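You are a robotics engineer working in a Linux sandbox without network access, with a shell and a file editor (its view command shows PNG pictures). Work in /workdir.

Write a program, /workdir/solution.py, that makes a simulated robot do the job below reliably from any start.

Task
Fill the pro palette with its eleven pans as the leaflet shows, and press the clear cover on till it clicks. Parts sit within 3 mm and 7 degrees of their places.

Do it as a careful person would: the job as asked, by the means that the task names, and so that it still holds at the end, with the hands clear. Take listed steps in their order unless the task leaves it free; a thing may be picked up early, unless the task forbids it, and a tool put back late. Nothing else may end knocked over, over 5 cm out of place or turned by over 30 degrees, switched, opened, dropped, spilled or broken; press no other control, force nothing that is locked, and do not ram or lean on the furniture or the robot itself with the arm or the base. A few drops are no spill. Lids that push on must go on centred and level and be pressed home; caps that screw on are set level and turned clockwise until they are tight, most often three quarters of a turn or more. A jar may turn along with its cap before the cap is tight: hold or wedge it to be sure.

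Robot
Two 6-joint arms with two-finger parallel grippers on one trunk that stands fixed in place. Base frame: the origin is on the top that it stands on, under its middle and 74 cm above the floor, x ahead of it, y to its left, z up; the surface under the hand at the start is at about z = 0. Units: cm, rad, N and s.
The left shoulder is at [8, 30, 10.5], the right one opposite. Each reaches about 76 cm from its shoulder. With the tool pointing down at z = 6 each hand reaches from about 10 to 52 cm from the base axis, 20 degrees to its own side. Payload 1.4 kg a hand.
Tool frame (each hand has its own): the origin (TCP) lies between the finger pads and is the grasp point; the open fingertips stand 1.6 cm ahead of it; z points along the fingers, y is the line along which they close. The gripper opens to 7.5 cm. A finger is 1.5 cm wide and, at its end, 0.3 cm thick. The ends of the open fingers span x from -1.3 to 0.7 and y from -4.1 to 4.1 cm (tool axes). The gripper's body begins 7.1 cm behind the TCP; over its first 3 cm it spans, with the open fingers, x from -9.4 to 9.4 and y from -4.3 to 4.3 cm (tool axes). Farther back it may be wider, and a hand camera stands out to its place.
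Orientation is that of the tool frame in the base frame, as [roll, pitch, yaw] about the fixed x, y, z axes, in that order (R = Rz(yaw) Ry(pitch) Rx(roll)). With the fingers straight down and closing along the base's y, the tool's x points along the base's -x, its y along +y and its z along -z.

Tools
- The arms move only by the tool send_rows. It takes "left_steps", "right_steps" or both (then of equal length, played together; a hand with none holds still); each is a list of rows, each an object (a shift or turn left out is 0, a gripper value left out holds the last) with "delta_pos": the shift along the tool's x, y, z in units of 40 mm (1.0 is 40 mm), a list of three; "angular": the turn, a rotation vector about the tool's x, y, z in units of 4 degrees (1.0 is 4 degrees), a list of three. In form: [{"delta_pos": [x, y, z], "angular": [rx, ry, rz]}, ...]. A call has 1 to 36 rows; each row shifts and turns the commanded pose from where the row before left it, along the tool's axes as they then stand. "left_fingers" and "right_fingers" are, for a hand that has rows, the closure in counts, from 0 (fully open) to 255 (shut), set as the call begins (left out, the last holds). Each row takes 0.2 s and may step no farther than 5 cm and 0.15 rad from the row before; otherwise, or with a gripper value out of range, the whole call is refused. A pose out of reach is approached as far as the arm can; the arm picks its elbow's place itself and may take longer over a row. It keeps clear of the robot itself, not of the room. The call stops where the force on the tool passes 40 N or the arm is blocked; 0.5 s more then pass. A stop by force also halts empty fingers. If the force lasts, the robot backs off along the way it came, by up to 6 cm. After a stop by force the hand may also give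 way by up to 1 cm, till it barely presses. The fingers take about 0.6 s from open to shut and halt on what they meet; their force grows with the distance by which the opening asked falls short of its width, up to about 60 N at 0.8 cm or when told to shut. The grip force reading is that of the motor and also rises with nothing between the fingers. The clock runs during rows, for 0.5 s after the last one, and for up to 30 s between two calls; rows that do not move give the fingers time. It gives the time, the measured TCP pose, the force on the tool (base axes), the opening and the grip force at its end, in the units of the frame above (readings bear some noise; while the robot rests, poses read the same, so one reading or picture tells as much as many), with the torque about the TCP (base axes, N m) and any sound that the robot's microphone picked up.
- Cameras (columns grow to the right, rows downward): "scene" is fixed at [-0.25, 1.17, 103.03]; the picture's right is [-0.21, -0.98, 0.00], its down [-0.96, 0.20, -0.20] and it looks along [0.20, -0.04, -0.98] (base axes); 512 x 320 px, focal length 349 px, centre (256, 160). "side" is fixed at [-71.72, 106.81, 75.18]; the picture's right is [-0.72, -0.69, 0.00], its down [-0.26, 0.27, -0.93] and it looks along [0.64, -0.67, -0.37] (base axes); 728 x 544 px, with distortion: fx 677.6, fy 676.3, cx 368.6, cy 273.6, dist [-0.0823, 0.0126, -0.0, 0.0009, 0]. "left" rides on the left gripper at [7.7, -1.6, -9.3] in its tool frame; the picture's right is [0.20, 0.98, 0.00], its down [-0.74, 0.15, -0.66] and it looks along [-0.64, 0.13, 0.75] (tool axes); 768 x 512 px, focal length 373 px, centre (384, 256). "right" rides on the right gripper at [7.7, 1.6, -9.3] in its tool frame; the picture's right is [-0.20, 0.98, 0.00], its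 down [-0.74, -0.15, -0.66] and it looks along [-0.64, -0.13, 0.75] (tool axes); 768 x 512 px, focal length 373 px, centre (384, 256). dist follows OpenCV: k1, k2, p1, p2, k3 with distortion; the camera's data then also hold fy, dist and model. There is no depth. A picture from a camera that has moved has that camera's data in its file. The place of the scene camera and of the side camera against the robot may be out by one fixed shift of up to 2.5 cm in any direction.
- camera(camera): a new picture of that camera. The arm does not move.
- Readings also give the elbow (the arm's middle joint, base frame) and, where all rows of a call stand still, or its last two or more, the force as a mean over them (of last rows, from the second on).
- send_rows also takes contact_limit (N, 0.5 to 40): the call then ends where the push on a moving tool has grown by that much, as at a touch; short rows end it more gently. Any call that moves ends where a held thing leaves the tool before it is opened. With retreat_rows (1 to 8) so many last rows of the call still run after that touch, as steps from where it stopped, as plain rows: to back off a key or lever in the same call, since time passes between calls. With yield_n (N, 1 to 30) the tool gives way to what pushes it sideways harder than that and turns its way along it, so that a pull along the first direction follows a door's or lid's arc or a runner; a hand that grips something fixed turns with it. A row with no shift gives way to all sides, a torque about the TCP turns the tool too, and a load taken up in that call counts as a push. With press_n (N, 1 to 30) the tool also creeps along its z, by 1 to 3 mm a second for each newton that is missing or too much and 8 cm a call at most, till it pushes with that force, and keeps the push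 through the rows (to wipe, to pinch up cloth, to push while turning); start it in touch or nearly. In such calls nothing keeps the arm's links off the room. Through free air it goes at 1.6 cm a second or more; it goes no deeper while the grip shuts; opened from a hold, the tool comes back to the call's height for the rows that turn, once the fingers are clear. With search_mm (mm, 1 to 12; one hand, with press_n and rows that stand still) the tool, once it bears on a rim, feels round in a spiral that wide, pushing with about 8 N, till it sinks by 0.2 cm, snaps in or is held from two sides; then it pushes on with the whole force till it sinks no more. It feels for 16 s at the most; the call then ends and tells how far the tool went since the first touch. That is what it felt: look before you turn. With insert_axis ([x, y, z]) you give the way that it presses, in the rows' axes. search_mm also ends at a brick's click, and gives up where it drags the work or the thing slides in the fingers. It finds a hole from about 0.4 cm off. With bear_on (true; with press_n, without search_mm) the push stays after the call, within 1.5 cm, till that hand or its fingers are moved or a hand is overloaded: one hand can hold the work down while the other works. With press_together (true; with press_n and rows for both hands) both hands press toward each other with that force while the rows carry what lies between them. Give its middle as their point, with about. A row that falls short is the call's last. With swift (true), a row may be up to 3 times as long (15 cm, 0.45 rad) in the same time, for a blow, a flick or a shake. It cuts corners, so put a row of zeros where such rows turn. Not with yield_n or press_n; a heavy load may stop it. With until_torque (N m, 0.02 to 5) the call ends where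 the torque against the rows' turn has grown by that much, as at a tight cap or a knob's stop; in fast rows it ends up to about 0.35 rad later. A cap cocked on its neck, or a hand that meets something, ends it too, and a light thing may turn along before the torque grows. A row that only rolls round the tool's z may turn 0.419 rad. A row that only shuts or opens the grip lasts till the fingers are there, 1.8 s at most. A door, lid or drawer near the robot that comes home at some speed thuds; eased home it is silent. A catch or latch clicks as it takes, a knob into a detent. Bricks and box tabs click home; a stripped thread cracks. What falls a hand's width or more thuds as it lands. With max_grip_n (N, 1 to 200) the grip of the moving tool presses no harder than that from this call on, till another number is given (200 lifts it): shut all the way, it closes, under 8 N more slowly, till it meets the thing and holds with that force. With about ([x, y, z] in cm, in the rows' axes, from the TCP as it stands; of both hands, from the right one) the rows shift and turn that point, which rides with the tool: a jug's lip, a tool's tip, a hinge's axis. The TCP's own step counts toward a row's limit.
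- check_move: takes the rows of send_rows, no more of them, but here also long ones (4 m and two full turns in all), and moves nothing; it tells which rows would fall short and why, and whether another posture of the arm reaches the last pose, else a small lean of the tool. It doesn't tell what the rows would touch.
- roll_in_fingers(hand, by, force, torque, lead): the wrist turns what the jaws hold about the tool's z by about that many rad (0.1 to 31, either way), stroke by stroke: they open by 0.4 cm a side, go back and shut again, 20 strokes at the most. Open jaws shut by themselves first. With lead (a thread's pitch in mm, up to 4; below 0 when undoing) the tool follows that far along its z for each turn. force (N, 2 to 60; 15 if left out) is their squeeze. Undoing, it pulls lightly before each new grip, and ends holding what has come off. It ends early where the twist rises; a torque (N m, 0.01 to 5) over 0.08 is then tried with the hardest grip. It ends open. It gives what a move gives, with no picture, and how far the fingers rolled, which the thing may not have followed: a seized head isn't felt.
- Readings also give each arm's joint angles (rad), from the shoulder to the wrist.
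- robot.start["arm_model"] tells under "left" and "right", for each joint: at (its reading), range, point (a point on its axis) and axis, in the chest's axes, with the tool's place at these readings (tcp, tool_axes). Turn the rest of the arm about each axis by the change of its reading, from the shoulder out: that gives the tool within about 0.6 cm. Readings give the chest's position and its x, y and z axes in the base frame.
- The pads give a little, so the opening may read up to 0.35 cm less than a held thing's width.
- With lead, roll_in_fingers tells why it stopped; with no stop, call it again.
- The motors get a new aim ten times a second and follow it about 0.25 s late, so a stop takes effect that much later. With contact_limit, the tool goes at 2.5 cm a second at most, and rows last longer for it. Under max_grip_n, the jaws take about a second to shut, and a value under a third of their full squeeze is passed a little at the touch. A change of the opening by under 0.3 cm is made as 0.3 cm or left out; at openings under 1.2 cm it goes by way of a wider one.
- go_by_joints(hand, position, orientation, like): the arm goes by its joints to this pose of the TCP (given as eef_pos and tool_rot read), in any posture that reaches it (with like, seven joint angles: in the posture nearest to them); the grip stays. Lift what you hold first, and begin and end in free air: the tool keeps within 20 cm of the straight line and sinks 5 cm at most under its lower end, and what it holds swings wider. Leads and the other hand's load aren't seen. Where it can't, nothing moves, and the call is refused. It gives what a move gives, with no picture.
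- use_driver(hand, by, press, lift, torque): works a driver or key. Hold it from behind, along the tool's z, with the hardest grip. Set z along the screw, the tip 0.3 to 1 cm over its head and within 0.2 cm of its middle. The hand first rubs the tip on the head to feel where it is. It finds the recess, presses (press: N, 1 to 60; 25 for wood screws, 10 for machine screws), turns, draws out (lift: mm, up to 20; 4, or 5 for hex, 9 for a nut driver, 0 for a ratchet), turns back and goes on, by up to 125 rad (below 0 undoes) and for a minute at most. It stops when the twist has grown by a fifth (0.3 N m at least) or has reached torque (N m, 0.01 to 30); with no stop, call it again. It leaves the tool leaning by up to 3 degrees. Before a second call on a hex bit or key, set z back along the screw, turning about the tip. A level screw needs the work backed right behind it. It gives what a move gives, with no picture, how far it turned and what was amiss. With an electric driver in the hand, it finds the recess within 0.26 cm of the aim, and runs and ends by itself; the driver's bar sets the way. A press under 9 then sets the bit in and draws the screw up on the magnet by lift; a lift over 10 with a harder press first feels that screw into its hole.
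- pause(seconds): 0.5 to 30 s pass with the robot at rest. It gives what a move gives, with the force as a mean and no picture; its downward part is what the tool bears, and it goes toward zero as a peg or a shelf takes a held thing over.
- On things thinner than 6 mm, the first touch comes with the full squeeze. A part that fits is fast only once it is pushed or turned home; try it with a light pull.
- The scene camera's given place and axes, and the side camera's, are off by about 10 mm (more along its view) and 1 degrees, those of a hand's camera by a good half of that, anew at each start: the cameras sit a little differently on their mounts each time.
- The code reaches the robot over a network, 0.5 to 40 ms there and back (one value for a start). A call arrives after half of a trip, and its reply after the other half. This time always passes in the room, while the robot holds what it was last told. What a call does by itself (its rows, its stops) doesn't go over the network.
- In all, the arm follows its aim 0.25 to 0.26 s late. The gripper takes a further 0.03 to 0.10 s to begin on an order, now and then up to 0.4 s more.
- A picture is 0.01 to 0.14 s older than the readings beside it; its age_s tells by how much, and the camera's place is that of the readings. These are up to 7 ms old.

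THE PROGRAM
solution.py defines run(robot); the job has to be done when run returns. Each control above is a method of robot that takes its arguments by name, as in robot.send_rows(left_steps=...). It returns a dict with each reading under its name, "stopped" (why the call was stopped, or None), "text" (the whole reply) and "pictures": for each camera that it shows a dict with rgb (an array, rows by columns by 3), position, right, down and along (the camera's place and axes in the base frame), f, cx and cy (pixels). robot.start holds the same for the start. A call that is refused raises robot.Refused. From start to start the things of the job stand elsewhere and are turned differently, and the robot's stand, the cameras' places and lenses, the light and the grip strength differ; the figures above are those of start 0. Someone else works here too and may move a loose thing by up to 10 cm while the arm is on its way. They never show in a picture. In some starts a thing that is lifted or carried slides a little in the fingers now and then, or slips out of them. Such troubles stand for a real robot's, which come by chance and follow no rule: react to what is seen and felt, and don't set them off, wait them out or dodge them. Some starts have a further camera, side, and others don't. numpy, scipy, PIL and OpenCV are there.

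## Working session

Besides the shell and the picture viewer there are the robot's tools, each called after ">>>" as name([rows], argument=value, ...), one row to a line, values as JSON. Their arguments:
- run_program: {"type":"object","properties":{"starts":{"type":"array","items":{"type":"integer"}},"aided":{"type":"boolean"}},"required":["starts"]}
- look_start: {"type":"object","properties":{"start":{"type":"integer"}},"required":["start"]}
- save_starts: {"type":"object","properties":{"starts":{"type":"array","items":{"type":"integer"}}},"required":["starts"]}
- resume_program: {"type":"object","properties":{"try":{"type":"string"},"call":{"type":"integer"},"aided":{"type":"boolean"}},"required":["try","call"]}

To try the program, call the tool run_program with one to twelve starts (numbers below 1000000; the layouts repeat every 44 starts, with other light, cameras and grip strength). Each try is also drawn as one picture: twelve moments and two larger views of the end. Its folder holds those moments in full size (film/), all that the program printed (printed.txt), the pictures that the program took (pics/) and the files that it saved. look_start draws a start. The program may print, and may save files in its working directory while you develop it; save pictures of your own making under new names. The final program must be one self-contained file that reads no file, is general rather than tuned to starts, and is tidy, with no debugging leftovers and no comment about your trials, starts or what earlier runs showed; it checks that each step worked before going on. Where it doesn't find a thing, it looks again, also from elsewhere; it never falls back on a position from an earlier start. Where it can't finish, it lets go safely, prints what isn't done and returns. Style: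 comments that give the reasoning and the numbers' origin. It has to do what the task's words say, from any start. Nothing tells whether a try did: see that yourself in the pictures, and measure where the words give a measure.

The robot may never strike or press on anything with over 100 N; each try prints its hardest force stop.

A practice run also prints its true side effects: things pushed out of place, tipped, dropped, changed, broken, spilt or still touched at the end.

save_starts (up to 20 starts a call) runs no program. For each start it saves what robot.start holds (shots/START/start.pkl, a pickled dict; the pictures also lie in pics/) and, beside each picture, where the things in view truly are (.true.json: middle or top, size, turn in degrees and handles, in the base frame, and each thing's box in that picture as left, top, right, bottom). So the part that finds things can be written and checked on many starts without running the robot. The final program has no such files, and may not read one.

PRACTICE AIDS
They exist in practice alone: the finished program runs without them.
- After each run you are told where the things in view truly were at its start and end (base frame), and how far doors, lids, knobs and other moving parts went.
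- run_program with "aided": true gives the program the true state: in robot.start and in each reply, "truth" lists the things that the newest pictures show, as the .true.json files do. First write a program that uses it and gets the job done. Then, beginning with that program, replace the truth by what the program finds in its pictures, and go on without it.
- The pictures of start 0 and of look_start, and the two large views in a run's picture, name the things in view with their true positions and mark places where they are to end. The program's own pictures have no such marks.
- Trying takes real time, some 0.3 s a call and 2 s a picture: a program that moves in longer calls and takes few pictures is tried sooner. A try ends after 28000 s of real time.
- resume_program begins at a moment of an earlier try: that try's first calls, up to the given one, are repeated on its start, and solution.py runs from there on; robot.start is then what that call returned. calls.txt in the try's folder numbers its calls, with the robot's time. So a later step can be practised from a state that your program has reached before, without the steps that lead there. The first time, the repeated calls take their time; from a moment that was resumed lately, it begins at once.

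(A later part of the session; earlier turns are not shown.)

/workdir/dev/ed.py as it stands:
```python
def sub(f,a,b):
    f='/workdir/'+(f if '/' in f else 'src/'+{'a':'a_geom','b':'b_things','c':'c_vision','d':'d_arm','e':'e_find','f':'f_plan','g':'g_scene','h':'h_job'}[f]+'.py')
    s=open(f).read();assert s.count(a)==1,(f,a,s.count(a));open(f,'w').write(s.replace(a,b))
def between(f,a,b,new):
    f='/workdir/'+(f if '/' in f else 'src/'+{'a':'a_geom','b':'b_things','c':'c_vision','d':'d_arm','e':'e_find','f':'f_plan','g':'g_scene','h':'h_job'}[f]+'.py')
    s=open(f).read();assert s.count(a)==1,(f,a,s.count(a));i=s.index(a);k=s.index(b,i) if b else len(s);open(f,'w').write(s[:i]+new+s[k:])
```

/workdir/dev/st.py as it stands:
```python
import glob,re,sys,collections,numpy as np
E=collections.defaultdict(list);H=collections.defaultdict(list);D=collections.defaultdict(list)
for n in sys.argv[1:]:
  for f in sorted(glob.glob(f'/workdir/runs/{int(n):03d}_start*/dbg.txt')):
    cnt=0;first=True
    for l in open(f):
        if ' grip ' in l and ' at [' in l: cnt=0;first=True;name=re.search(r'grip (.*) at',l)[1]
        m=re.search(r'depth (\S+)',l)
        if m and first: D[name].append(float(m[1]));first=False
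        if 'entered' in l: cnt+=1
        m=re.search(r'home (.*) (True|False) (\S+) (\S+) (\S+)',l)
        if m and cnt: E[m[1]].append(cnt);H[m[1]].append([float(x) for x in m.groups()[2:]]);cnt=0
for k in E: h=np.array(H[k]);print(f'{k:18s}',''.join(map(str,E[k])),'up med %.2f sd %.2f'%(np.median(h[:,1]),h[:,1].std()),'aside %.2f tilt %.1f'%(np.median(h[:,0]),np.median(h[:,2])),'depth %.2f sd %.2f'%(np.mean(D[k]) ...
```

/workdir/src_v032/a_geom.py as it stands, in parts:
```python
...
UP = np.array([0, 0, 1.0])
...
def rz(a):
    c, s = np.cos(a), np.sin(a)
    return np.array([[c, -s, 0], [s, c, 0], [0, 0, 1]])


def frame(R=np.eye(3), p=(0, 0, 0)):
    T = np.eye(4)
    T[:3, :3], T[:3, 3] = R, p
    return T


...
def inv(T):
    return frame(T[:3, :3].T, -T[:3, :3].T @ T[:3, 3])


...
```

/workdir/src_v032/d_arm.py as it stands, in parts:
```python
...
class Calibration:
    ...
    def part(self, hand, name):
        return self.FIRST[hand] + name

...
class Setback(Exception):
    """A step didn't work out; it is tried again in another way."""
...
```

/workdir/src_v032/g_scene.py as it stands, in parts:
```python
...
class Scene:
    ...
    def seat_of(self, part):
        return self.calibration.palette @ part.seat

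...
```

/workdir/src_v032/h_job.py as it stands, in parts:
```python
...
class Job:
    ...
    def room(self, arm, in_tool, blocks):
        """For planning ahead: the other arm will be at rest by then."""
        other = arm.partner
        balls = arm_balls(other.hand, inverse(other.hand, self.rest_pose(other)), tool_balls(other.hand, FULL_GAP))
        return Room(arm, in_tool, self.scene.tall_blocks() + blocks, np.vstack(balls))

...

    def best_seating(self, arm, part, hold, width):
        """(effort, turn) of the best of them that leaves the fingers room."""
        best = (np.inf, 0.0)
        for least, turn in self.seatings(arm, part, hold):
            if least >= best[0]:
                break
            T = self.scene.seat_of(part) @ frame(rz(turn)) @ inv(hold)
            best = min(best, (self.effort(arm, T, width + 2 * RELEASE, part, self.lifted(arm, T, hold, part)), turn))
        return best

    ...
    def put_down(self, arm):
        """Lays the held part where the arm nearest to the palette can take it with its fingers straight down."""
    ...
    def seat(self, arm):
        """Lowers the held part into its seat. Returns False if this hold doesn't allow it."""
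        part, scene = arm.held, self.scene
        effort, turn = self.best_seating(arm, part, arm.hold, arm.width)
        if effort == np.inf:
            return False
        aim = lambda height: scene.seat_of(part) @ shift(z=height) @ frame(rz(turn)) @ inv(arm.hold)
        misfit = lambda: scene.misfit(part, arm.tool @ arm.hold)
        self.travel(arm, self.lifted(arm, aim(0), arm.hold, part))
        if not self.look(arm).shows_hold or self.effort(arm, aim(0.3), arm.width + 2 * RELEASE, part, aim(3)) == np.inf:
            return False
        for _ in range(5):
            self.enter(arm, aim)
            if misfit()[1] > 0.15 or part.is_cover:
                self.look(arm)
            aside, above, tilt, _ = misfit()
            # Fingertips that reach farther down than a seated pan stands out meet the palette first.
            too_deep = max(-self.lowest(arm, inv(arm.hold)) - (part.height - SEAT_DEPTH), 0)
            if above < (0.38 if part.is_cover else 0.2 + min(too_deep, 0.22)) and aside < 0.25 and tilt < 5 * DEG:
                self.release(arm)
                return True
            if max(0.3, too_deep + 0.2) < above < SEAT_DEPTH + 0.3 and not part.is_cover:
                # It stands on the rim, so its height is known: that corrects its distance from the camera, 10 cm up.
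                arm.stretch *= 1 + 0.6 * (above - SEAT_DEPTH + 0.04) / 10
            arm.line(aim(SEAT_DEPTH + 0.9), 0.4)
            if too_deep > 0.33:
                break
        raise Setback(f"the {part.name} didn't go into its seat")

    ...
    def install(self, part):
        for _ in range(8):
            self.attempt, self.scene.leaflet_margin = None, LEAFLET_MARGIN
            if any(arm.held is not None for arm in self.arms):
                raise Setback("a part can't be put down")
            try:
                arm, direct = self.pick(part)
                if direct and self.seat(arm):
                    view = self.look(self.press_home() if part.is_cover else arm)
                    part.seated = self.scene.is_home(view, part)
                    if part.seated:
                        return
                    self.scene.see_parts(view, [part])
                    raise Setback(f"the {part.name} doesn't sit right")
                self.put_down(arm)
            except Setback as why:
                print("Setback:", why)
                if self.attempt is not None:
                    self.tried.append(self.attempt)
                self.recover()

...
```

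```bash
cd /workdir/dev; python st.py 33; grep "grip \|entered" ../runs/033_start195/dbg.txt | cut -c1-120 | head -70
```

```text
highlighter pan    121111111111 up med 0.01 sd 0.01 aside 0.03 tilt 0.6 depth 0.67 sd 0.10
contour pan        111211111111 up med 0.03 sd 0.02 aside 0.05 tilt 0.2 depth 0.74 sd 0.11
face powder pan    111111111111 up med -0.01 sd 0.03 aside 0.05 tilt 0.3 depth 0.79 sd 0.12
orange lip pan     111111111121 up med -0.01 sd 0.03 aside 0.04 tilt 0.3 depth 0.77 sd 0.10
pink lip pan       111112111111 up med -0.01 sd 0.01 aside 0.04 tilt 0.5 depth 0.72 sd 0.14
red lip pan        111111211111 up med -0.01 sd 0.04 aside 0.03 tilt 0.3 depth 0.77 sd 0.11
green shadow pan   111111221121 up med 0.03 sd 0.05 aside 0.06 tilt 0.4 depth 0.70 sd 0.10
purple shadow pan  211111111111 up med -0.01 sd 0.03 aside 0.04 tilt 0.3 depth 0.67 sd 0.10
teal shadow pan    111111111111 up med -0.01 sd 0.03 aside 0.04 tilt 0.2 depth 0.75 sd 0.15
yellow shadow pan  111111111121 up med -0.04 sd 0.02 aside 0.03 tilt 0.7 depth 0.82 sd 0.11
blue shadow pan    111111111111 up med 0.01 sd 0.03 aside 0.04 tilt 0.2 depth 0.77 sd 0.20
cover              111111111111 up med -0.03 sd 0.01 aside 0.01 tilt 0.2 depth -0.21 sd 0.11
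[21] grip highlighter pan at [ 41.7 -11.7   1.7] tilt 0 right pitch 0 gap 6.8 cost 0.0 direct cpu 14
[38] grip highlighter pan at [11.7 -6.   1.4] tilt 0 right pitch 0 gap 6.8 cost 0.0 direct cpu 15
[51] grip highlighter pan at [11.6 -6.   1.4] tilt 0 right pitch 0 gap 6.8 cost 0.0 direct cpu 16
[71]       entered highlighter pan aside 0.02 up -0.01 stretch 1.000
[74] grip contour pan at [ 43.3 -21.5   2.2] tilt 0 right pitch 8 gap 4.4 cost 0.2 direct cpu 17
[94]       entered contour pan aside 0.13 up 0.53 stretch 1.000
[102]       entered contour pan aside 0.02 up 0.03 stretch 1.000
[105] grip face powder pan at [42.2 10.5  1.9] tilt 0 left pitch 0 gap 6.8 cost 0.0 direct cpu 19
[122] grip face powder pan at [11.5 -4.6  1.4] tilt 0 right pitch 0 gap 6.8 cost 0.0 direct cpu 21
[136] grip face powder pan at [11.4 -4.4  1.4] tilt 0 right pitch 0 gap 6.8 cost 0.0 direct cpu 24
[152]       entered face powder pan aside 0.05 up 0.01 stretch 1.000
[155] grip orange lip pan at [11.3  5.6  1.5] tilt 0 right pitch 0 gap 4.4 cost 0.0 direct cpu 25
[168] grip orange lip pan at [ 40.  -27.    2.2] tilt 0 right pitch 0 gap 4.4 cost 0.0 direct cpu 26
[181] grip orange lip pan at [ 39.9 -27.    2.2] tilt 0 right pitch 0 gap 4.4 cost 0.0 direct cpu 26
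[194] grip orange lip pan at [ 40.  -27.    2.2] tilt 0 right pitch 0 gap 4.4 cost 0.0 direct cpu 27
[207] grip orange lip pan at [ 40.  -27.    2.2] tilt 0 right pitch 0 gap 4.4 cost 0.0 direct cpu 28
[220] grip orange lip pan at [ 39.8 -27.    2.2] tilt 0 right pitch 0 gap 4.4 cost 0.0 direct cpu 29
[233] grip orange lip pan at [ 39.9 -27.    2.2] tilt 0 right pitch 0 gap 4.4 cost 0.0 direct cpu 30
[249] grip orange lip pan at [ 39.8 -27.    2.2] tilt 0 right pitch 0 gap 4.4 cost 0.0 direct cpu 30
[265]       entered orange lip pan aside 0.02 up 0.02 stretch 1.000
[268] grip pink lip pan at [ 36.2 -18.7   2.1] tilt 0 right pitch 0 gap 4.4 cost 0.0 direct cpu 31
[281] grip pink lip pan at [ 39.8 -16.6   2.2] tilt 0 right pitch 0 gap 4.4 cost 0.0 direct cpu 32
[294]       entered pink lip pan aside 0.09 up 0.09 stretch 1.000
[297] grip red lip pan at [39.1  2.9  2.1] tilt 0 right pitch 8 gap 4.4 cost 0.2 direct cpu 33
[318] grip red lip pan at [11.4 -6.   1.4] tilt 0 right pitch 0 gap 4.4 cost 0.0 direct cpu 34
[331] grip red lip pan at [11.5 -5.9  1.4] tilt 0 right pitch 0 gap 4.4 cost 0.0 direct cpu 35
[344] grip red lip pan at [11.4 -5.9  1.4] tilt 0 right pitch 0 gap 4.4 cost 0.0 direct cpu 36
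[357] grip red lip pan at [11.5 -5.9  1.4] tilt 0 right pitch 0 gap 4.4 cost 0.0 direct cpu 37
[379]       entered red lip pan aside 0.03 up 0.03 stretch 1.000
[382] grip green shadow pan at [40.3 -4.9  2.1] tilt 0 right pitch 0 gap 4.4 cost 0.0 direct cpu 39
[398]       entered green shadow pan aside 0.07 up -0.06 stretch 1.000
[401] grip purple shadow pan at [32.6 26.9  1.4] tilt 0 left pitch 0 gap 4.4 cost 0.0 direct cpu 41
[404] grip purple shadow pan at [38.9 21.7  1. ] tilt 0 left pitch 0 gap 4.4 cost 0.0 direct cpu 42
[422]       entered purple shadow pan aside 0.07 up 0.11 stretch 1.000
[425] grip teal shadow pan at [32.3  8.8  2.1] tilt 0 left pitch 0 gap 4.4 cost 0.0 direct cpu 43
[440]       entered teal shadow pan aside 0.05 up -0.13 stretch 1.000
[443] grip yellow shadow pan at [17.6 24.2  1.2] tilt 0 left pitch 0 gap 4.4 cost 0.0 relay cpu 45
[456] grip yellow shadow pan at [13.  -7.5  1.4] tilt 0 right pitch 0 gap 4.4 cost 0.0 direct cpu 47
[478]       entered yellow shadow pan aside 0.09 up -0.02 stretch 1.000
[481] grip blue shadow pan at [52.5 19.   0.8] tilt 0 left pitch 8 gap 4.4 cost 0.2 direct cpu 48
[502]       entered blue shadow pan aside 0.10 up 0.28 stretch 1.000
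[509] grip cover at [ 24.6 -32.9   2.7] tilt 0 right pitch 0 gap 6.3 cost 0.0 direct cpu 49
[525]       entered cover aside 0.07 up 0.08 stretch 1.000
```

```bash
cd /workdir/runs; grep -B8 -A8 "didn't get down" 033_start201/dbg.txt | cut -c1-160
```

```text
[248] look 67 r [21.2 13.8  2.4]  - 
[248]       pre teal shadow pan expect 0.39 seen 0.51 match 1.00 d [ 0.09  0.29 -0.13] x 0.26 y 0.33 tilt 0.6
[251] look 68 r [21.  14.   2.6]  - 
[251]       pre teal shadow pan expect 0.35 seen 0.36 match 1.00 d [-0.03 -0.1  -0.  ] x 0.32 y -0.03 tilt 0.7
[254] look 69 r [20.9 13.6  1.9]  - 
[254]       pre teal shadow pan expect 1.05 seen 1.11 match 1.00 d [-0.    0.02 -0.06] x -0.16 y 0.01 tilt 1.1
[257] look 70 r [20.9 13.9  2.9]  - 
[257]       pre teal shadow pan expect 0.08 seen -0.01 match 1.00 d [ 0.   -0.08  0.1 ] x 0.26 y -0.13 tilt 0.6
[257] !! Setback: the fingers didn't get down beside the teal shadow pan
[259] grip teal shadow pan at [21.  13.8  1.5] tilt 0 left pitch 8 gap 4.4 cost 0.2 direct cpu 32
[263] look 71 l [20.8 13.8  6.9] pal 0.82/398 s1.8 corr 0.02 0.2 
[266] look 72 l [20.9 13.9  2.3]  - 
[266]       pre teal shadow pan expect 0.61 seen 0.58 match 1.00 d [ 0.02 -0.08  0.02] x -0.04 y -0.16 tilt 0.8
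[267]       shut gap 2.67
[270] look 73 l [ 22.3 -12.6   8. ] pal 0.99/227 s2.1 corr 0.12 0.2 held d 0.03 0.9 depth 0.58 aside 0.09 up 3.49 tilt 1.0 turn 0.0
[272] look 74 l [ 22.5 -12.6   5.1] pal 0.97/169 s2.5 corr 0.14 0.1 held d 0.01 0.5 depth 0.58 aside 0.25 up 0.60 tilt 0.8 turn 0.0
[282]       trim 7 miss mm [ 0.6 -0.9] height 0.85
```

```bash
cd /workdir/runs; sed -n '/^\[155\] grip/,/^\[207\] grip/p' 033_start195/dbg.txt | cut -c1-170; for r in 030 032 033; do for d in ${r}_start*; do echo -n "${d#*start}:$(grep -c 'NOT SEEN aside' $d/dbg.txt) "; done; echo; done
```

```text
[155] grip orange lip pan at [11.3  5.6  1.5] tilt 0 right pitch 0 gap 4.4 cost 0.0 direct cpu 25
[157] look 41 r [11.1  5.9  6.9]  - 
[160] look 42 r [11.4  5.5  2.4]  - 
[160]       pre orange lip pan expect 0.67 seen 0.81 match 1.00 d [ 0.06  0.1  -0.13] x 0.07 y 0.12 tilt 1.4
[161]       shut gap 2.72
[164] look 43 r [ 39.8 -27.2   7.2]  - held d 0.09 2.6 depth 0.88 aside 16.16 up 3.22 tilt 3.0 turn 0.3
[168] grip orange lip pan at [ 40.  -27.    2.2] tilt 0 right pitch 0 gap 4.4 cost 0.0 direct cpu 26
[170] look 44 r [ 39.9 -27.1   6.7]  - 
[173] look 45 r [ 40.2 -27.1   2.6]  - 
[173]       pre orange lip pan expect 0.67 seen 0.81 match 1.00 d [ 0.08 -0.02 -0.14] x 0.21 y -0.03 tilt 0.4
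[174]       shut gap 2.71
[177] look 46 r [ 40.2 -27.    7.2]  - held d 0.04 0.5 depth 0.80 aside 16.22 up 3.22 tilt 1.2 turn 0.1
[181] grip orange lip pan at [ 39.9 -27.    2.2] tilt 0 right pitch 0 gap 4.4 cost 0.0 direct cpu 26
[183] look 47 r [ 40.  -27.    6.9]  - 
[186] look 48 r [ 40.  -27.1   2.6]  - 
[186]       pre orange lip pan expect 0.68 seen 0.83 match 1.00 d [ 0.07 -0.05 -0.14] x 0.12 y -0.07 tilt 0.5
[187]       shut gap 2.71
[190] look 49 r [ 39.9 -27.    7.2]  - held d 0.12 0.9 depth 0.86 aside 16.09 up 3.28 tilt 1.3 turn 0.4
[194] grip orange lip pan at [ 40.  -27.    2.2] tilt 0 right pitch 0 gap 4.4 cost 0.0 direct cpu 27
[196] look 50 r [ 40.  -27.    6.7]  - 
[199] look 51 r [ 40.2 -27.    2.6]  - 
[199]       pre orange lip pan expect 0.70 seen 0.85 match 1.00 d [ 0.08 -0.03 -0.14] x 0.12 y -0.04 tilt 0.5
[200]       shut gap 2.71
[203] look 52 r [ 40.1 -26.9   7. ]  - held d 0.11 1.1 depth 0.90 aside 16.23 up 3.06 tilt 1.7 turn 0.0
[207] grip orange lip pan at [ 40.  -27.    2.2] tilt 0 right pitch 0 gap 4.4 cost 0.0 direct cpu 28
167:0 168:0 169:0 170:0 171:0 172:0 173:0 174:0 175:0 176:0 177:0 178:0 
179:0 181:0 182:0 183:0 184:0 185:0 186:0 187:0 188:0 189:0 190:0 191:0 
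192:0 193:0 194:0 195:0 196:0 197:0 198:0 199:0 200:0 201:0 202:0 203:0 
```

```bash
cd /workdir/dev; cp -r ../src ../src_v033; cat > e17.py <<'E'
from ed import *
sub('h','''    def best_seating(self, arm, part, hold, width):
        """(effort, turn) of the best of them that leaves the fingers room."""''','''    def best_seating(self, arm, part, hold, width, short=0.0):
        """(effort, turn) of the best of them that leaves the fingers room, till the part is `short` of home."""''')
sub('h','''            T = self.scene.seat_of(part) @ frame(rz(turn)) @ inv(hold)
            best = min''','''            T = self.scene.seat_of(part) @ frame(rz(turn), short * UP) @ inv(hold)
            best = min''')
sub('h','''        effort, turn = self.best_seating(arm, part, arm.hold, arm.width)
''','''        effort, turn = self.best_seating(arm, part, arm.hold, arm.width, 0.25)  # the well guides it for the rest
''')
sub('h','''                    raise Setback(f"the {part.name} doesn't sit right")
                self.put_down(arm)
''','''                    raise Setback(f"the {part.name} doesn't sit right")
                if direct:
                    raise Setback(f"the {part.name} can't be seated as it is held")
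                self.put_down(arm)
''')
E
python e17.py; sed -n '/def seat(self/,/def enter/p' ../src/h_job.py | head -16
```

```text
    def seat(self, arm):
        """Lowers the held part into its seat. Returns False if this hold doesn't allow it."""
        part, scene = arm.held, self.scene
        effort, turn = self.best_seating(arm, part, arm.hold, arm.width, 0.25)  # the well guides it for the rest
        if effort == np.inf:
            return False
        aim = lambda height: scene.seat_of(part) @ shift(z=height) @ frame(rz(turn)) @ inv(arm.hold)
        misfit = lambda: scene.misfit(part, arm.tool @ arm.hold)
        self.travel(arm, self.lifted(arm, aim(0), arm.hold, part))
        if not self.look(arm).shows_hold or self.effort(arm, aim(0.3), arm.width + 2 * RELEASE, part, aim(3)) == np.inf:
            return False
        for _ in range(5):
            self.enter(arm, aim)
            if misfit()[1] > 0.15 or part.is_cover:
                self.look(arm)
            aside, above, tilt, _ = misfit()
```

```bash
cd /workdir; ls; wc -l src/*; cat src/h_job.py
```

```text
dev
pics
runs
shots
solution.py
src
src_v027
src_v028
src_v030
src_v032
src_v033
start0
   187 src/a_geom.py
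   110 src/b_things.py
   182 src/c_vision.py
   288 src/d_arm.py
   320 src/e_find.py
   196 src/f_plan.py
   144 src/g_scene.py
   610 src/h_job.py
  2037 total


# ---------------------------------------------------------------- the job

GRIP_FORCE = 40    # N; holds a pan against the seating push, and is well within what its metal takes
RELAY_COST = 6     # against the other costs: putting a pan down on the way beats seating it at a stretch
RELEASE = 0.35     # each finger opens this far; 1 cm lies between neighbouring pans, and a finger takes 0.4


def strain(arm, T):
    """What speaks against working at T: far out the arm sags and sticks more, and the wrist's roll has ends."""
    joints = arm.solve(T)
    if joints is None:
        return np.inf
    radius = radius_of(arm.hand, T)
    return (max(radius - 36, 20 - radius, 0) / 8) ** 2 + 0.3 * joints[5] ** 2


class Job:
    def __init__(self, robot):
        self.robot, self.calibration = robot, Calibration()
        self.scene = Scene(self.calibration)
        self.arms = [Arm(robot, hand, self.calibration) for hand in SIDE]
        for arm, partner in zip(self.arms, self.arms[::-1]):
            arm.partner = partner
            # Where an arm stands there is no wall.
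            balls = np.vstack(arm_balls(arm.hand, arm.joints, tool_balls(arm.hand, arm.gap)))
            self.scene.free[arm.hand] = max(PLATE_EDGE, np.max(SIDE[arm.hand] * balls[:, 1] + balls[:, 3]) + 1)
        self.parked = set()
        self.survey = []   # the views taken to get a first idea of the table
        self.tried = []    # (part, arm, grip, tool pose) of the attempts that didn't work out
        self.attempt = None  # and of the one under way
        self.bad_spots = []  # places to put a part down that couldn't be got to

    # ------------------------------------------------------------ getting about

    def room(self, arm, in_tool, blocks):
        """For planning ahead: the other arm will be at rest by then."""
        other = arm.partner
        balls = arm_balls(other.hand, inverse(other.hand, self.rest_pose(other)), tool_balls(other.hand, FULL_GAP))
        return Room(arm, in_tool, self.scene.tall_blocks() + blocks, np.vstack(balls))

    def rest_pose(self, arm):
        return around(arm.hand, 0, 23, 13)

    def travel(self, arm, T, gap=None):
        """Takes the tool to T over everything that lies on the table, with the other arm out of the way."""
        if arm.partner not in self.parked:
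            self.park(arm.partner)
        self.parked.discard(arm)
        self.go(arm, T, gap)

    def park(self, arm):
        self.go(arm, self.rest_pose(arm))
        self.parked.add(arm)

    def go(self, arm, T, gap=None):
        in_tool = tool_balls(arm.hand, max(arm.gap, gap or 0), arm.held, arm.hold)
        low = [floor(TRAVEL_HEIGHT - 1)] + (self.scene.part_blocks(arm.held) if self.scene.has_palette else [])
        other = arm.partner
        balls = arm_balls(other.hand, other.joints, tool_balls(other.hand, other.gap))
        room = Room(arm, in_tool, self.scene.tall_blocks() + low, np.vstack(balls))
        goal = arm.solve(T, 0.0)
        path = None if goal is None or room.clearance(goal) < -0.2 else room.route(goal)
        if path is None:
            raise Setback(f"there is no clear way for the {arm.hand} arm")
        arm.follow(path, gap=gap)

    def lowest(self, arm, T, hold=None, part=None):
        """The height of the fingertips or of the held part's lowest point, with the tool at T."""
        balls = tool_balls(arm.hand, 3, part, hold)
        return (apply(T, balls[:, :3])[:, 2] - balls[:, 3]).min()

    def lifted(self, arm, T, hold=None, part=None, way=UP):
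        """T, raised this way till the fingertips and the held part are at travel height, and by 2.5 cm at least."""
        return frame(p=way / max(way[2], 0.3) * max(TRAVEL_HEIGHT + 0.1 - self.lowest(arm, T, hold, part), 2.5)) @ T

    def rise(self, arm, way=UP):
        """Straight out of the work, first slowly."""
        start = arm.tool
        clear = frame(p=1.2 * way) @ start
        top = self.lifted(arm, start, arm.hold, arm.held, way)
        try:
            path = arm.straight(start, clear, 0.4) + arm.straight(clear, top, 1.2)
        except Setback:  # at the end of its reach the shoulder can still lift the whole arm
            path = [arm.dipped(arm.joints, np.zeros(3), z) for z in np.linspace(start[2, 3], top[2, 3], 7)[1:]]
        arm.follow(path)

    def effort(self, arm, T, gap, part, top, tolerance=0.0):
        """What speaks against the way from `top` down to T; infinite if it isn't clear or in reach."""
        path = [arm.solve(T + t * (top - T)) for t in (0, 0.12, 0.3, 0.6, 1)]
        if any(joints is None for joints in path):
            return np.inf
        # Far from the palette heights are some millimetres out. The part itself tells where the ground is.
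        sunk = 0.0
        if arm.held is None and np.linalg.norm((T - part.pose)[:3, 3]) < 3:
            sunk = np.clip(self.scene.ground(part.pose[:3, 3]) - apply(part.pose, part.hull())[:, 2].min(), 0, 0.6)
        room = self.room(arm, tool_balls(arm.hand, gap), self.scene.ground_blocks(sunk) + self.scene.part_blocks(part))
        clearance = min(map(room.clearance, path))
        return np.inf if clearance < -tolerance else strain(arm, T) + 4 * max(0.4 - clearance, 0)

    # ------------------------------------------------------------ looking

    def look(self, arm, afresh=False):
        view = View(arm, self.robot.camera(camera=arm.hand)["pictures"][arm.hand]["rgb"])
        mask = view.mask.copy()
        if arm.held is not None:
            view.shows_hold = self.see_hold(arm, view)
            if not arm.held.is_cover:
                cover_up(mask, apply(inv(self.calibration.mount(arm.hand)) @ arm.hold, arm.held.hull(0.15)))
        view.shows_palette = self.scene.see_palette(view, mask, afresh)
        return view

    def see_hold(self, arm, view):
        """Measures how the part sits in the fingers."""
        fit = fit_in_fingers(view, arm.held, arm.hold, 0.2)
        if fit is not None:
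            arm.hold = self.calibration.mount(arm.hand) @ frame(fit.pose[:3, :3], fit.pose[:3, 3] * arm.stretch)
        return fit is not None

    def loose_parts(self):
        return [part for part in self.scene.parts if not part.seated and all(part is not arm.held for arm in self.arms)]

    def lookouts(self):
        """(arm, tool pose, camera pose, mask) from which to look over the table with shut fingers."""
        found = []
        for arm in self.arms:
            mount = self.calibration.mount(arm.hand)
            mask = cv2.dilate(finger_mask(mount, 0), np.ones((41, 41), np.uint8))
            mask[:20] = mask[:, :25] = mask[:, -25:] = 1
            for inward, radius, roll, (z, pitch) in itertools.product(
                    range(-75, 80, 15), (20, 26, 33, 40), (0, 50, -50, 100, -100), ((13, 0), (15, 14), (9, -10))):
                T = around(arm.hand, -SIDE[arm.hand] * inward * DEG, radius, z, roll * DEG, pitch * DEG)
                if arm.solve(T, 0.12) is not None:
                    found.append((arm, T, T @ mount, mask))
        return found

    def look_from_best(self, worth, afresh=False):
        """Goes to the best lookout that can be reached, as worth(arm, T, camera, mask) has it, and looks."""
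        ranked = sorted(((worth(*lookout), i) for i, lookout in enumerate(self.lookouts)), reverse=True)
        tries = 0
        for value, i in ranked:
            arm, T, _, _ = self.lookouts[i]
            if value <= 0 or tries == 4:
                break
            if self.room(arm, tool_balls(arm.hand, FULL_GAP), []).clearance(inverse(arm.hand, T)) > 1.5:
                try:
                    self.travel(arm, T, gap=0)
                    return self.look(arm, afresh)
                except Setback:
                    tries += 1
        return None

    def views_round(self, centre, spread, count, earlier=(), afresh=False):
        """Yields views, each showing as much as it can of what the ones before it haven't, near `centre` first."""
        places = np.c_[workplace(2.5), np.full(len(workplace(2.5)), BOARD_TOP + PAN_HEIGHT)]
        chance = np.exp(-0.5 * (np.linalg.norm(places[:, :2] - centre[:2], axis=1) / spread) ** 2) + 1e-3
        for view in earlier:
            chance *= 1 - 0.9 * self.scene.sight(view.camera, view.mask, places)
        for _ in range(count):
            view = self.look_from_best(lambda arm, T, camera, mask: (0.7 if arm in self.parked else 1)
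                                       * chance @ self.scene.sight(camera, mask, places), afresh)
            if view is None:
                return
            chance *= 1 - 0.9 * self.scene.sight(view.camera, view.mask, places)
            yield view

    def palette_sight(self, camera, mask):
        """How well a camera there would show the palette's wells."""
        wells = np.array([self.scene.seat_of(pan)[:3, 3] for pan in self.scene.pans])
        return self.scene.sight(camera, mask, wells)

    def calibrate(self, arm, count):
        """Looks at the palette from where the filter is least sure of how it will appear."""
        def worth(other, T, camera, mask):
            sight = self.palette_sight(camera, mask) if other is arm and not any(T is S for S in used) else [0]
            if np.min(sight) == 0:
                return 0
            seen, H = self.calibration.predict(arm.hand, self.calibration.reading(arm.hand, T), np.zeros(6))
            noise = np.square([0.03] * 3 + [0.002] * 3) * (np.linalg.norm(seen[:3, 3]) / 22) ** 4
            return np.linalg.slogdet(H @ self.calibration.P @ H.T / noise + np.eye(6))[1]

        used, good = [], 0
        for _ in range(count + 3):
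            view = self.look_from_best(worth, afresh=True)
            if view is None:
                break
            self.survey.append(view)
            used.append(min((T for other, T, _, _ in self.lookouts if other is arm),
                            key=lambda T: np.linalg.norm(to_vector(inv(T) @ arm.tool) * [1, 1, 1, 9, 9, 9])))
            good += view.shows_palette
            if good == count:
                break

    def find_mounts(self):
        """Each camera's seat on its hand, from the open fingers in its picture."""
        for arm in self.arms:
            rgb = self.robot.start["pictures"][arm.hand]["rgb"]
            for inward in (0, 0.5, 1, None):
                fit = fit_mount(arm.hand, prepare(rgb), arm.gap)
                if fit.match > 0.75:
                    break
                if inward is None:
                    raise Setback(f"the {arm.hand} camera doesn't show its fingers")
                self.travel(arm, around(arm.hand, -SIDE[arm.hand] * inward, 24, 10), FULL_GAP)  # before another background
                rgb = self.robot.camera(camera=arm.hand)["pictures"][arm.hand]["rgb"]
            self.calibration.mounts[arm.hand] = inv(fit.pose)
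            self.survey.append(View(arm, rgb))

    def get_bearings(self):
        scene = self.scene
        self.find_mounts()
        for view in self.views_round(np.array([28.0, 0]), 20, 16, afresh=True):
            self.survey.append(view)
            if scene.has_palette:
                break
        else:
            raise Setback("the palette wasn't found")
        palette = self.calibration.palette
        for arm, count in zip(sorted(self.arms, key=lambda arm: radius_of(arm.hand, palette)), (4, 3)):
            self.calibrate(arm, count)
        scene.leaflet = find_leaflet(self.survey)
        if scene.leaflet is None:
            for view in self.views_round(palette[:3, 3] + [18, 0, 0], 10, 4):  # it stands behind the board
                self.survey.append(view)
                scene.leaflet = find_leaflet(self.survey)
                if scene.leaflet is not None:
                    break
        for view in self.survey:
            scene.see_parts(view, scene.parts)
        if any(part.pose is None for part in scene.parts):
            for view in self.views_round(palette[:3, 3], 28, 16, self.survey):
                scene.see_parts(view, scene.parts)
                if all(part.pose is not None for part in scene.parts):
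                    break

    def find_again(self, part, closely=False):
        """Searches for a part, first round where it last was."""
        centre = (self.calibration.palette if part.pose is None else part.pose)[:3, 3]
        spread = 28 if part.pose is None else 2 if closely else 8
        part.pose, part.doubt = None, np.inf
        for view in self.views_round(centre, spread, 14):
            self.scene.see_parts(view, self.loose_parts())
            if part.pose is not None:
                return
        raise Setback(f"the {part.name} wasn't found")

    # ------------------------------------------------------------ picking up

    def seatings(self, arm, part, hold):
        """(strain, turn) of each way to turn the part in its seat that is in reach, best first."""
        seat = self.scene.seat_of(part)
        found = [(strain(arm, seat @ frame(rz(turn)) @ inv(hold)), turn) for turn in part.symmetry]
        return sorted(option for option in found if option[0] < np.inf)

    def best_seating(self, arm, part, hold, width, short=0.0):
        """(effort, turn) of the best of them that leaves the fingers room, till the part is `short` of home."""
        best = (np.inf, 0.0)
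        for least, turn in self.seatings(arm, part, hold):
            if least >= best[0]:
                break
            T = self.scene.seat_of(part) @ frame(rz(turn), short * UP) @ inv(hold)
            best = min(best, (self.effort(arm, T, width + 2 * RELEASE, part, self.lifted(arm, T, hold, part)), turn))
        return best

    def above(self, arm, part, grip):
        """Where the way down to a grip begins, at travel height."""
        return self.lifted(arm, part.pose @ inv(grip.hold), way=part.pose[:3, :3] @ grip.way)

    def bad_luck(self, part, arm, grip, T):
        """What earlier failures say against a grip: much if it is nearly the same, a little if it is of the same kind."""
        alike = lambda S: np.linalg.norm((S - T)[:3, 3]) < 2 and np.trace(S[:3, :3].T @ T[:3, :3]) > 1 + 2 * np.cos(25 * DEG)
        return sum(5 * alike(S) + (g.width == grip.width) + (g.pitch == grip.pitch) / 2
                   for p, a, g, S in self.tried if p is part and a is arm)

    def choose_grip(self, part):
        """(arm, grip, direct): the best way to take the part, and whether that hand can seat it as it is; or None."""
        @functools.cache
        def seat_cost(arm, kind, exact):
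            grip = kinds[kind]
            if exact:
                cost, _ = self.best_seating(arm, part, grip.hold, grip.width)
            else:  # a lower bound that is quick to get
< truncated lines 307-349 >
... down sets the depth right. Too deep is the lesser fault.
        for too_deep, too_shallow in ((0.22, 0.14), (0.3, 0.17), (0.38, 0.2), (0.45, 0.24)):
            near = part.pose @ frame(p=grip.way / grip.way[2] * (2.0 if part.is_cover else 1.2)) @ inv(grip.hold)
            for _ in range(4):  # just over it, till the fingers are sure to pass its sides
                arm.line(near, 1.0)
                along, across, above = np.abs(apply(inv(near) @ arm.tool, tip) - tip)
                if across < 0.05 + spare / 4 and along < 0.25 and above < 0.4:
                    break
            aim = part.pose @ shift(z=-lead) @ inv(grip.hold)
            arm.line(aim, 0.4, free=False)
            lead = off(aim)[2] / 2
            # Shut on a pan's top edge, the fingers could flip it: so see how they stand.
            view = self.look(arm)
            fit = fit_in_fingers(view, part, inv(arm.tool) @ part.pose, 0.2 + spare)
            if fit is not None:
                part.pose = frame(part.pose[:3, :3], (view.camera @ fit.pose)[:3, 3])
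            miss = off(part.pose @ inv(grip.hold))
            if -too_deep < miss[2] < too_shallow and np.hypot(*miss[:2]) < 0.45:
                return
            if lead > 0.3:  # a finger may have come down on something
                break
        raise Setback(f"the fingers didn't get down beside the {part.name}")

    def pick(self, part):
        """Returns the arm that holds the part, lifted, and whether it is to seat it itself."""
        for _ in range(6):
            if part.doubt == np.inf:
                self.find_again(part)
            choice = self.choose_grip(part)
            if choice is None:
                self.make_room(part)
                continue
            arm, grip, direct = choice
            self.attempt = (part, arm, grip, part.pose @ inv(grip.hold))
            self.travel(arm, self.above(arm, part, grip), grip.gap)
            expected, part.doubt = part.pose, np.inf
            self.scene.see_parts(self.look(arm), self.loose_parts())
            T, top = part.pose @ inv(grip.hold), self.above(arm, part, grip)
            as_expected = part.doubt < np.inf and pieces(expected, part.pose, 1.5, 0.25) == 1
            if as_expected and self.effort(arm, T, grip.gap, part, top, 0.06) < np.inf:
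                break
            if part.doubt == np.inf:  # it has been moved, or glare hides it from here
                self.tried.append(self.attempt)
        else:
            raise Setback(f"no way to grip the {part.name} was found")
        self.descend(arm, part, grip)
        hold = inv(arm.tool) @ part.pose
        hold[1, 3] = 0  # the fingers centre it
        arm.stay(6, gap=0, max_grip_n=GRIP_FORCE)
        if not grip.width - 0.5 < arm.gap < grip.width + 0.25:
            raise Setback(f"the fingers missed the {part.name}")
        arm.take(part, hold)
        self.rise(arm, part.pose[:3, :3] @ grip.way)
        return arm, direct

    # ------------------------------------------------------------ putting down

    def release(self, arm):
        part = arm.let_go()
        arm.stay(3, gap=arm.width + 2 * (1.0 if part.is_cover else RELEASE))
        self.rise(arm)

    def free_spots(self, part):
        """Places near the palette where the part would lie flat with room round it, the handiest first."""
        palette, size = self.calibration.palette, np.hypot(*part.half) if not part.is_round else part.half[0]
        local = np.c_[grid(span(30, 1.5), span(36, 1.5)), np.zeros(41 * 49)]
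        inside = np.abs(local[:, :2] - [BOARD_MIDDLE, 0]) - BOARD_HALF
        spots = apply(level(palette), local)
        spots[:, 2] = np.where(inside.max(1) < 0, BOARD_TOP, 0) + part.height
        blocks = robot_blocks() + self.scene.tall_blocks() + self.scene.part_blocks(part) + self.scene.ground_blocks()[2:]
        room = np.minimum(distances(spots - [0, 0, 0.5], blocks).min(1) - 1, np.abs(inside.max(1))) - size
        keep = (room > 1) & (spots[:, 0] > 8 + size)  # farther back the post and the plates hem the hand in
        return spots[keep], room[keep]

    def layings(self, arm, spot):
        """Tool poses that lay the held part on this spot: flat, or else so little tilted that it will tip flat."""
        pitch = np.arcsin(np.clip(arm.hold[0, 2], -1, 1))
        for lean in (0, np.clip(pitch / 2, -0.35, 0.35), np.clip(pitch, -0.7, 0.7)):
            hold = frame(ry(lean) @ arm.hold[:3, :3], arm.hold[:3, 3])
            T = min((frame(rz(yaw), spot) @ inv(hold) for yaw in np.arange(12) * np.pi / 6), key=lambda T: strain(arm, T))
            yield shift(z=spot[2] - arm.held.height - self.lowest(arm, T, arm.hold, arm.held)) @ T, abs(lean)

    def put_down(self, arm):
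        """Lays the held part where the arm nearest to the palette can take it with its fingers straight down."""
        part, seat = arm.held, self.scene.seat_of(arm.held)
        near = min(self.arms, key=lambda arm: radius_of(arm.hand, seat))
        for _ in range(3):
            spots, room = self.free_spots(part)
            reach = lambda arm: np.linalg.norm(spots[:, :2] - shoulder(arm.hand)[:2], axis=1)
            cost = (2 * (np.maximum(np.abs(reach(near) - 30) - 6, 0) / 6) ** 2 + (np.maximum(reach(arm) - 38, 0) / 6) ** 2
                    + np.linalg.norm(spots - seat[:3, 3], axis=1) / 20 + np.maximum(3 - room, 0)
                    + sum(20 * (np.linalg.norm(spots - spot, axis=1) < 8) for spot in self.bad_spots))
            best = (np.inf, None, None)
            for i in np.argsort(cost)[:150]:
                if cost[i] >= best[0] - 1.5:
                    break
                for T, lean in self.layings(arm, spots[i]):
                    total = cost[i] + 20 * lean + 0.3 * self.effort(
                        arm, shift(z=0.2) @ T, arm.width + 2 * RELEASE + 0.6, part, self.lifted(arm, T, arm.hold, part))
                    best = min(best, (total, spots[i], T), key=lambda option: option[0])
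                    if total < np.inf:
                        break
            _, spot, T = best
            if T is None:
                raise Setback(f"there is no room to put the {part.name} down")
            pose = T @ arm.hold
            self.bad_spots.append(spot)
            self.travel(arm, self.lifted(arm, T, arm.hold, part))
            self.bad_spots.pop()
            self.scene.see_parts(self.look(arm), self.loose_parts())
            still_free = (np.linalg.norm(self.free_spots(part)[0] - spot, axis=1) < 1.2).any()
            if still_free and pieces(pose, T @ arm.hold, 0.6, 0.12) == 1:
                break
        self.lay(arm, T, spot[2] - part.height)

    def lay(self, arm, T, ground):
        """Lowers the tool, placed and turned like T, till the held part lies on ground of this height; lets go."""
        part = arm.held
        T = shift(z=ground - self.lowest(arm, T, arm.hold, part)) @ T
        arm.line(shift(z=0.8) @ T, 1.0)
        arm.line(shift(z=-0.25) @ T, 0.3, free=False)  # a little past it, to be sure of the touch
        self.release(arm)
        part.note(level(shift(z=ground + part.height - part.pose[2, 3]) @ part.pose), 1.0)

    # ------------------------------------------------------------ seating

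    def seat(self, arm):
        """Lowers the held part into its seat. Returns False if this hold doesn't allow it."""
        part, scene = arm.held, self.scene
        effort, turn = self.best_seating(arm, part, arm.hold, arm.width, 0.25)  # the well guides it for the rest
        if effort == np.inf:
            return False
        aim = lambda height: scene.seat_of(part) @ shift(z=height) @ frame(rz(turn)) @ inv(arm.hold)
        misfit = lambda: scene.misfit(part, arm.tool @ arm.hold)
        self.travel(arm, self.lifted(arm, aim(0), arm.hold, part))
        if not self.look(arm).shows_hold or self.effort(arm, aim(0.3), arm.width + 2 * RELEASE, part, aim(3)) == np.inf:
            return False
        for _ in range(5):
            self.enter(arm, aim)
            if misfit()[1] > 0.15 or part.is_cover:
                self.look(arm)
            aside, above, tilt, _ = misfit()
            # Fingertips that reach farther down than a seated pan stands out meet the palette first.
            too_deep = max(-self.lowest(arm, inv(arm.hold)) - (part.height - SEAT_DEPTH), 0)
            if above < (0.38 if part.is_cover else 0.2 + min(too_deep, 0.22)) and aside < 0.25 and tilt < 5 * DEG:
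                self.release(arm)
                return True
            if max(0.3, too_deep + 0.2) < above < SEAT_DEPTH + 0.3 and not part.is_cover:
                # It stands on the rim, so its height is known: that corrects its distance from the camera, 10 cm up.
                arm.stretch *= 1 + 0.6 * (above - SEAT_DEPTH + 0.04) / 10
            arm.line(aim(SEAT_DEPTH + 0.9), 0.4)
            if too_deep > 0.33:
                break
        raise Setback(f"the {part.name} didn't go into its seat")

    def enter(self, arm, aim):
        """Hovers 3 mm over the seat's rim, lines up, and dips in. The rim's chamfer catches about 1 mm."""
        foot = lambda: apply(arm.hold, [0, 0, -arm.held.height])
        entry = lambda: apply(aim(SEAT_DEPTH - 0.05), foot())

        def hover(height):
            joints = inverse(arm.hand, aim(SEAT_DEPTH - 0.05))
            return forward(arm.hand, arm.dipped(joints, foot(), entry()[2] + 0.05 + height))

        arm.follow(arm.straight(arm.tool, aim(SEAT_DEPTH + 0.9), 0.9) + arm.straight(aim(SEAT_DEPTH + 0.9), hover(0.35), 0.25))
        self.look(arm)
        for _ in range(3):
            off = inv(hover(0.3) @ arm.hold) @ arm.tool @ arm.hold
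            is_square = np.linalg.norm(to_vector(off)[3:]) < 0.02 / np.hypot(*arm.held.half) + 0.005
            if abs(off[2, 3]) < 0.17 and np.hypot(*off[:2, 3]) < 0.2 and is_square:
                break
            arm.line(hover(0.3), 0.25, settle=2)
        arm.trim(foot(), entry())
        dip = [arm.dipped(arm.joints, foot(), entry()[2] + z) for z in (0.15, 0, -0.15, -0.25, -0.25)]
        arm.clicked = arm.partner.clicked = False
        arm.follow(dip + arm.straight(forward(arm.hand, dip[-1]), aim(-0.15), 0.2), free=False)
        self.calibration.loosen_palette(0.03)

    def press_home(self):
        """Presses on the middle of the cover's handle with shut fingers till it clicks. Returns the arm that did.

        While gripped, the cover would tilt with the yielding wrist and bear on one edge.
        """
        top = self.scene.seat_of(self.scene.cover) @ shift(z=HANDLE_HEIGHT + 0.4 + TIP)
        arm, T = min(((arm, top @ frame(pointing_down(yaw))) for arm in self.arms for yaw in np.arange(4) * np.pi / 2),
                     key=lambda option: strain(*option))
        self.travel(arm, shift(z=2) @ T, gap=0)
        self.look(arm)
        for _ in range(2):
            arm.line(T, 0.5)
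        for force in (15, 23, 30, 30):  # catches take up to about 25 N
            arm.stay(10, press_n=force)
            if arm.clicked or arm.partner.clicked:
                break
        self.rise(arm)
        if not (arm.clicked or arm.partner.clicked):
            raise Setback("the cover didn't click")
        return arm

    # ------------------------------------------------------------ one part, and all of them

    def recover(self):
        """After a setback: nothing in the fingers, and the hands up."""
        for arm in self.arms:
            for tries_left in range(5, -1, -1):
                try:
                    if self.lowest(arm, arm.tool, arm.hold, arm.held) < TRAVEL_HEIGHT - 0.5:
                        if arm.held is None:
                            arm.stay(3, gap=arm.gap + 0.8)
                        self.rise(arm)
                    if arm.held is not None:
                        self.look(arm)
                        if tries_left:
                            self.put_down(arm)
                        else:  # no good spot can be got to: right here, then
                            self.lay(arm, arm.tool, self.scene.top_under(arm.held, arm.tool @ arm.hold))
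                    break
                except Setback as why:
                    print("Setback:", why)

    def install(self, part):
        for _ in range(8):
            self.attempt, self.scene.leaflet_margin = None, LEAFLET_MARGIN
            if any(arm.held is not None for arm in self.arms):
                raise Setback("a part can't be put down")
            try:
                arm, direct = self.pick(part)
                if direct and self.seat(arm):
                    view = self.look(self.press_home() if part.is_cover else arm)
                    part.seated = self.scene.is_home(view, part)
                    if part.seated:
                        return
                    self.scene.see_parts(view, [part])
                    raise Setback(f"the {part.name} doesn't sit right")
                if direct:
                    raise Setback(f"the {part.name} can't be seated as it is held")
                self.put_down(arm)
            except Setback as why:
                print("Setback:", why)
                if self.attempt is not None:
                    self.tried.append(self.attempt)
                self.recover()

    def inspect(self):
        """Looks the palette over once more; a pan that two views show out of its seat is done again."""
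        doubtful = np.array([pan.seated for pan in self.scene.pans])
        used = []
        for _ in range(3):
            if doubtful.any():
                view = self.look_from_best(lambda arm, T, camera, mask: doubtful @ self.palette_sight(camera, mask)
                                           * (1 - np.linalg.norm((camera - self.calibration.palette)[:3, 3]) / 60)
                                           * all(np.linalg.norm((camera - earlier)[:3, 3]) > 5 for earlier in used))
                if view is not None:
                    used.append(view.camera)
                    doubtful &= [not self.scene.is_home(view, pan) for pan in self.scene.pans]
        for pan in itertools.compress(self.scene.pans, doubtful):
            pan.seated, pan.doubt = False, np.inf

    def do(self):
        self.get_bearings()
        for _ in range(3):
            for pan in self.scene.pans:
                if not pan.seated:
                    self.install(pan)
            self.inspect()
            if all(pan.seated for pan in self.scene.pans):
                self.install(self.scene.cover)
                return


def run(robot):
    job = Job(robot)
    try:
        job.do()
    except Setback as why:
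        print("Giving up:", why)
        job.recover()
    for arm in job.arms:
        try:
            job.park(arm)
        except Setback as why:
            print("Not at rest:", why)
    missing = [part.name for part in job.scene.parts if not part.seated]
    print("Not in place: " + ", ".join(missing) if missing else "The palette is filled and its cover has clicked on.")
```

```bash
cd /workdir/dev && cat ed.py && sed -n 300,352p ../src/h_job.py
```

```text
def sub(f,a,b):
    f='/workdir/'+(f if '/' in f else 'src/'+{'a':'a_geom','b':'b_things','c':'c_vision','d':'d_arm','e':'e_find','f':'f_plan','g':'g_scene','h':'h_job'}[f]+'.py')
    s=open(f).read();assert s.count(a)==1,(f,a,s.count(a));open(f,'w').write(s.replace(a,b))
def between(f,a,b,new):
    f='/workdir/'+(f if '/' in f else 'src/'+{'a':'a_geom','b':'b_things','c':'c_vision','d':'d_arm','e':'e_find','f':'f_plan','g':'g_scene','h':'h_job'}[f]+'.py')
    s=open(f).read();assert s.count(a)==1,(f,a,s.count(a));i=s.index(a);k=s.index(b,i) if b else len(s);open(f,'w').write(s[:i]+new+s[k:])
                break
            cost += self.effort(arm, part.pose @ inv(grip.hold), grip.gap, part, self.above(arm, part, grip))
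            if cost < best[0]:
                onward = seat_cost(arm, kind, True)
                if cost + min(onward, RELAY_COST) < best[0]:
                    best = (cost + min(onward, RELAY_COST), (arm, grip, onward < RELAY_COST))
        return best[1]

    def make_room(self, part):
        """No grip is clear. Its place may be known too roughly, or a neighbour or the leaflet is too near."""
        self.find_again(part, closely=True)
        if self.choose_grip(part) is not None:
            return
        self.scene.leaflet_margin = LEAFLET_MARGIN / 3
        if self.choose_grip(part) is not None:
            return
        apart = lambda other: distances(part.hull(), blocks_of(other)).min()
        for other in sorted((other for other in self.loose_parts() if other is not part and other.pose is not None), key=apart):
            if apart(other) < 6 and self.choose_grip(other) is not None:
                return self.put_down(self.pick(other)[0])
        raise Setback(f"the {part.name} can't be gripped where it lies")

    def descend(self, arm, part, grip):
        """Takes the open fingers down beside the part."""
        tip, spare, lead = np.array([0, 0, TIP]), (grip.gap - grip.width) / 2, 0.0
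        off = lambda T: (apply(arm.tool, tip) - apply(T, tip)) @ part.pose[:3, :3]
        part.handled = True
        # The joints stick and jump, and only a fresh way down sets the depth right. Too deep is the lesser fault.
        for too_deep, too_shallow in ((0.22, 0.14), (0.3, 0.17), (0.38, 0.2), (0.45, 0.24)):
            near = part.pose @ frame(p=grip.way / grip.way[2] * (2.0 if part.is_cover else 1.2)) @ inv(grip.hold)
            for _ in range(4):  # just over it, till the fingers are sure to pass its sides
                arm.line(near, 1.0)
                along, across, above = np.abs(apply(inv(near) @ arm.tool, tip) - tip)
                if across < 0.05 + spare / 4 and along < 0.25 and above < 0.4:
                    break
            aim = part.pose @ shift(z=-lead) @ inv(grip.hold)
            arm.line(aim, 0.4, free=False)
            lead = off(aim)[2] / 2
            # Shut on a pan's top edge, the fingers could flip it: so see how they stand.
            view = self.look(arm)
            fit = fit_in_fingers(view, part, inv(arm.tool) @ part.pose, 0.2 + spare)
            if fit is not None:
                part.pose = frame(part.pose[:3, :3], (view.camera @ fit.pose)[:3, 3])
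            miss = off(part.pose @ inv(grip.hold))
            if -too_deep < miss[2] < too_shallow and np.hypot(*miss[:2]) < 0.45:
                return
            if lead > 0.3:  # a finger may have come down on something
                break
        raise Setback(f"the fingers didn't get down beside the {part.name}")

    def pick(self, part):
        """Returns the arm that holds the part, lifted, and whether it is to seat it itself."""
        for _ in range(6):
```

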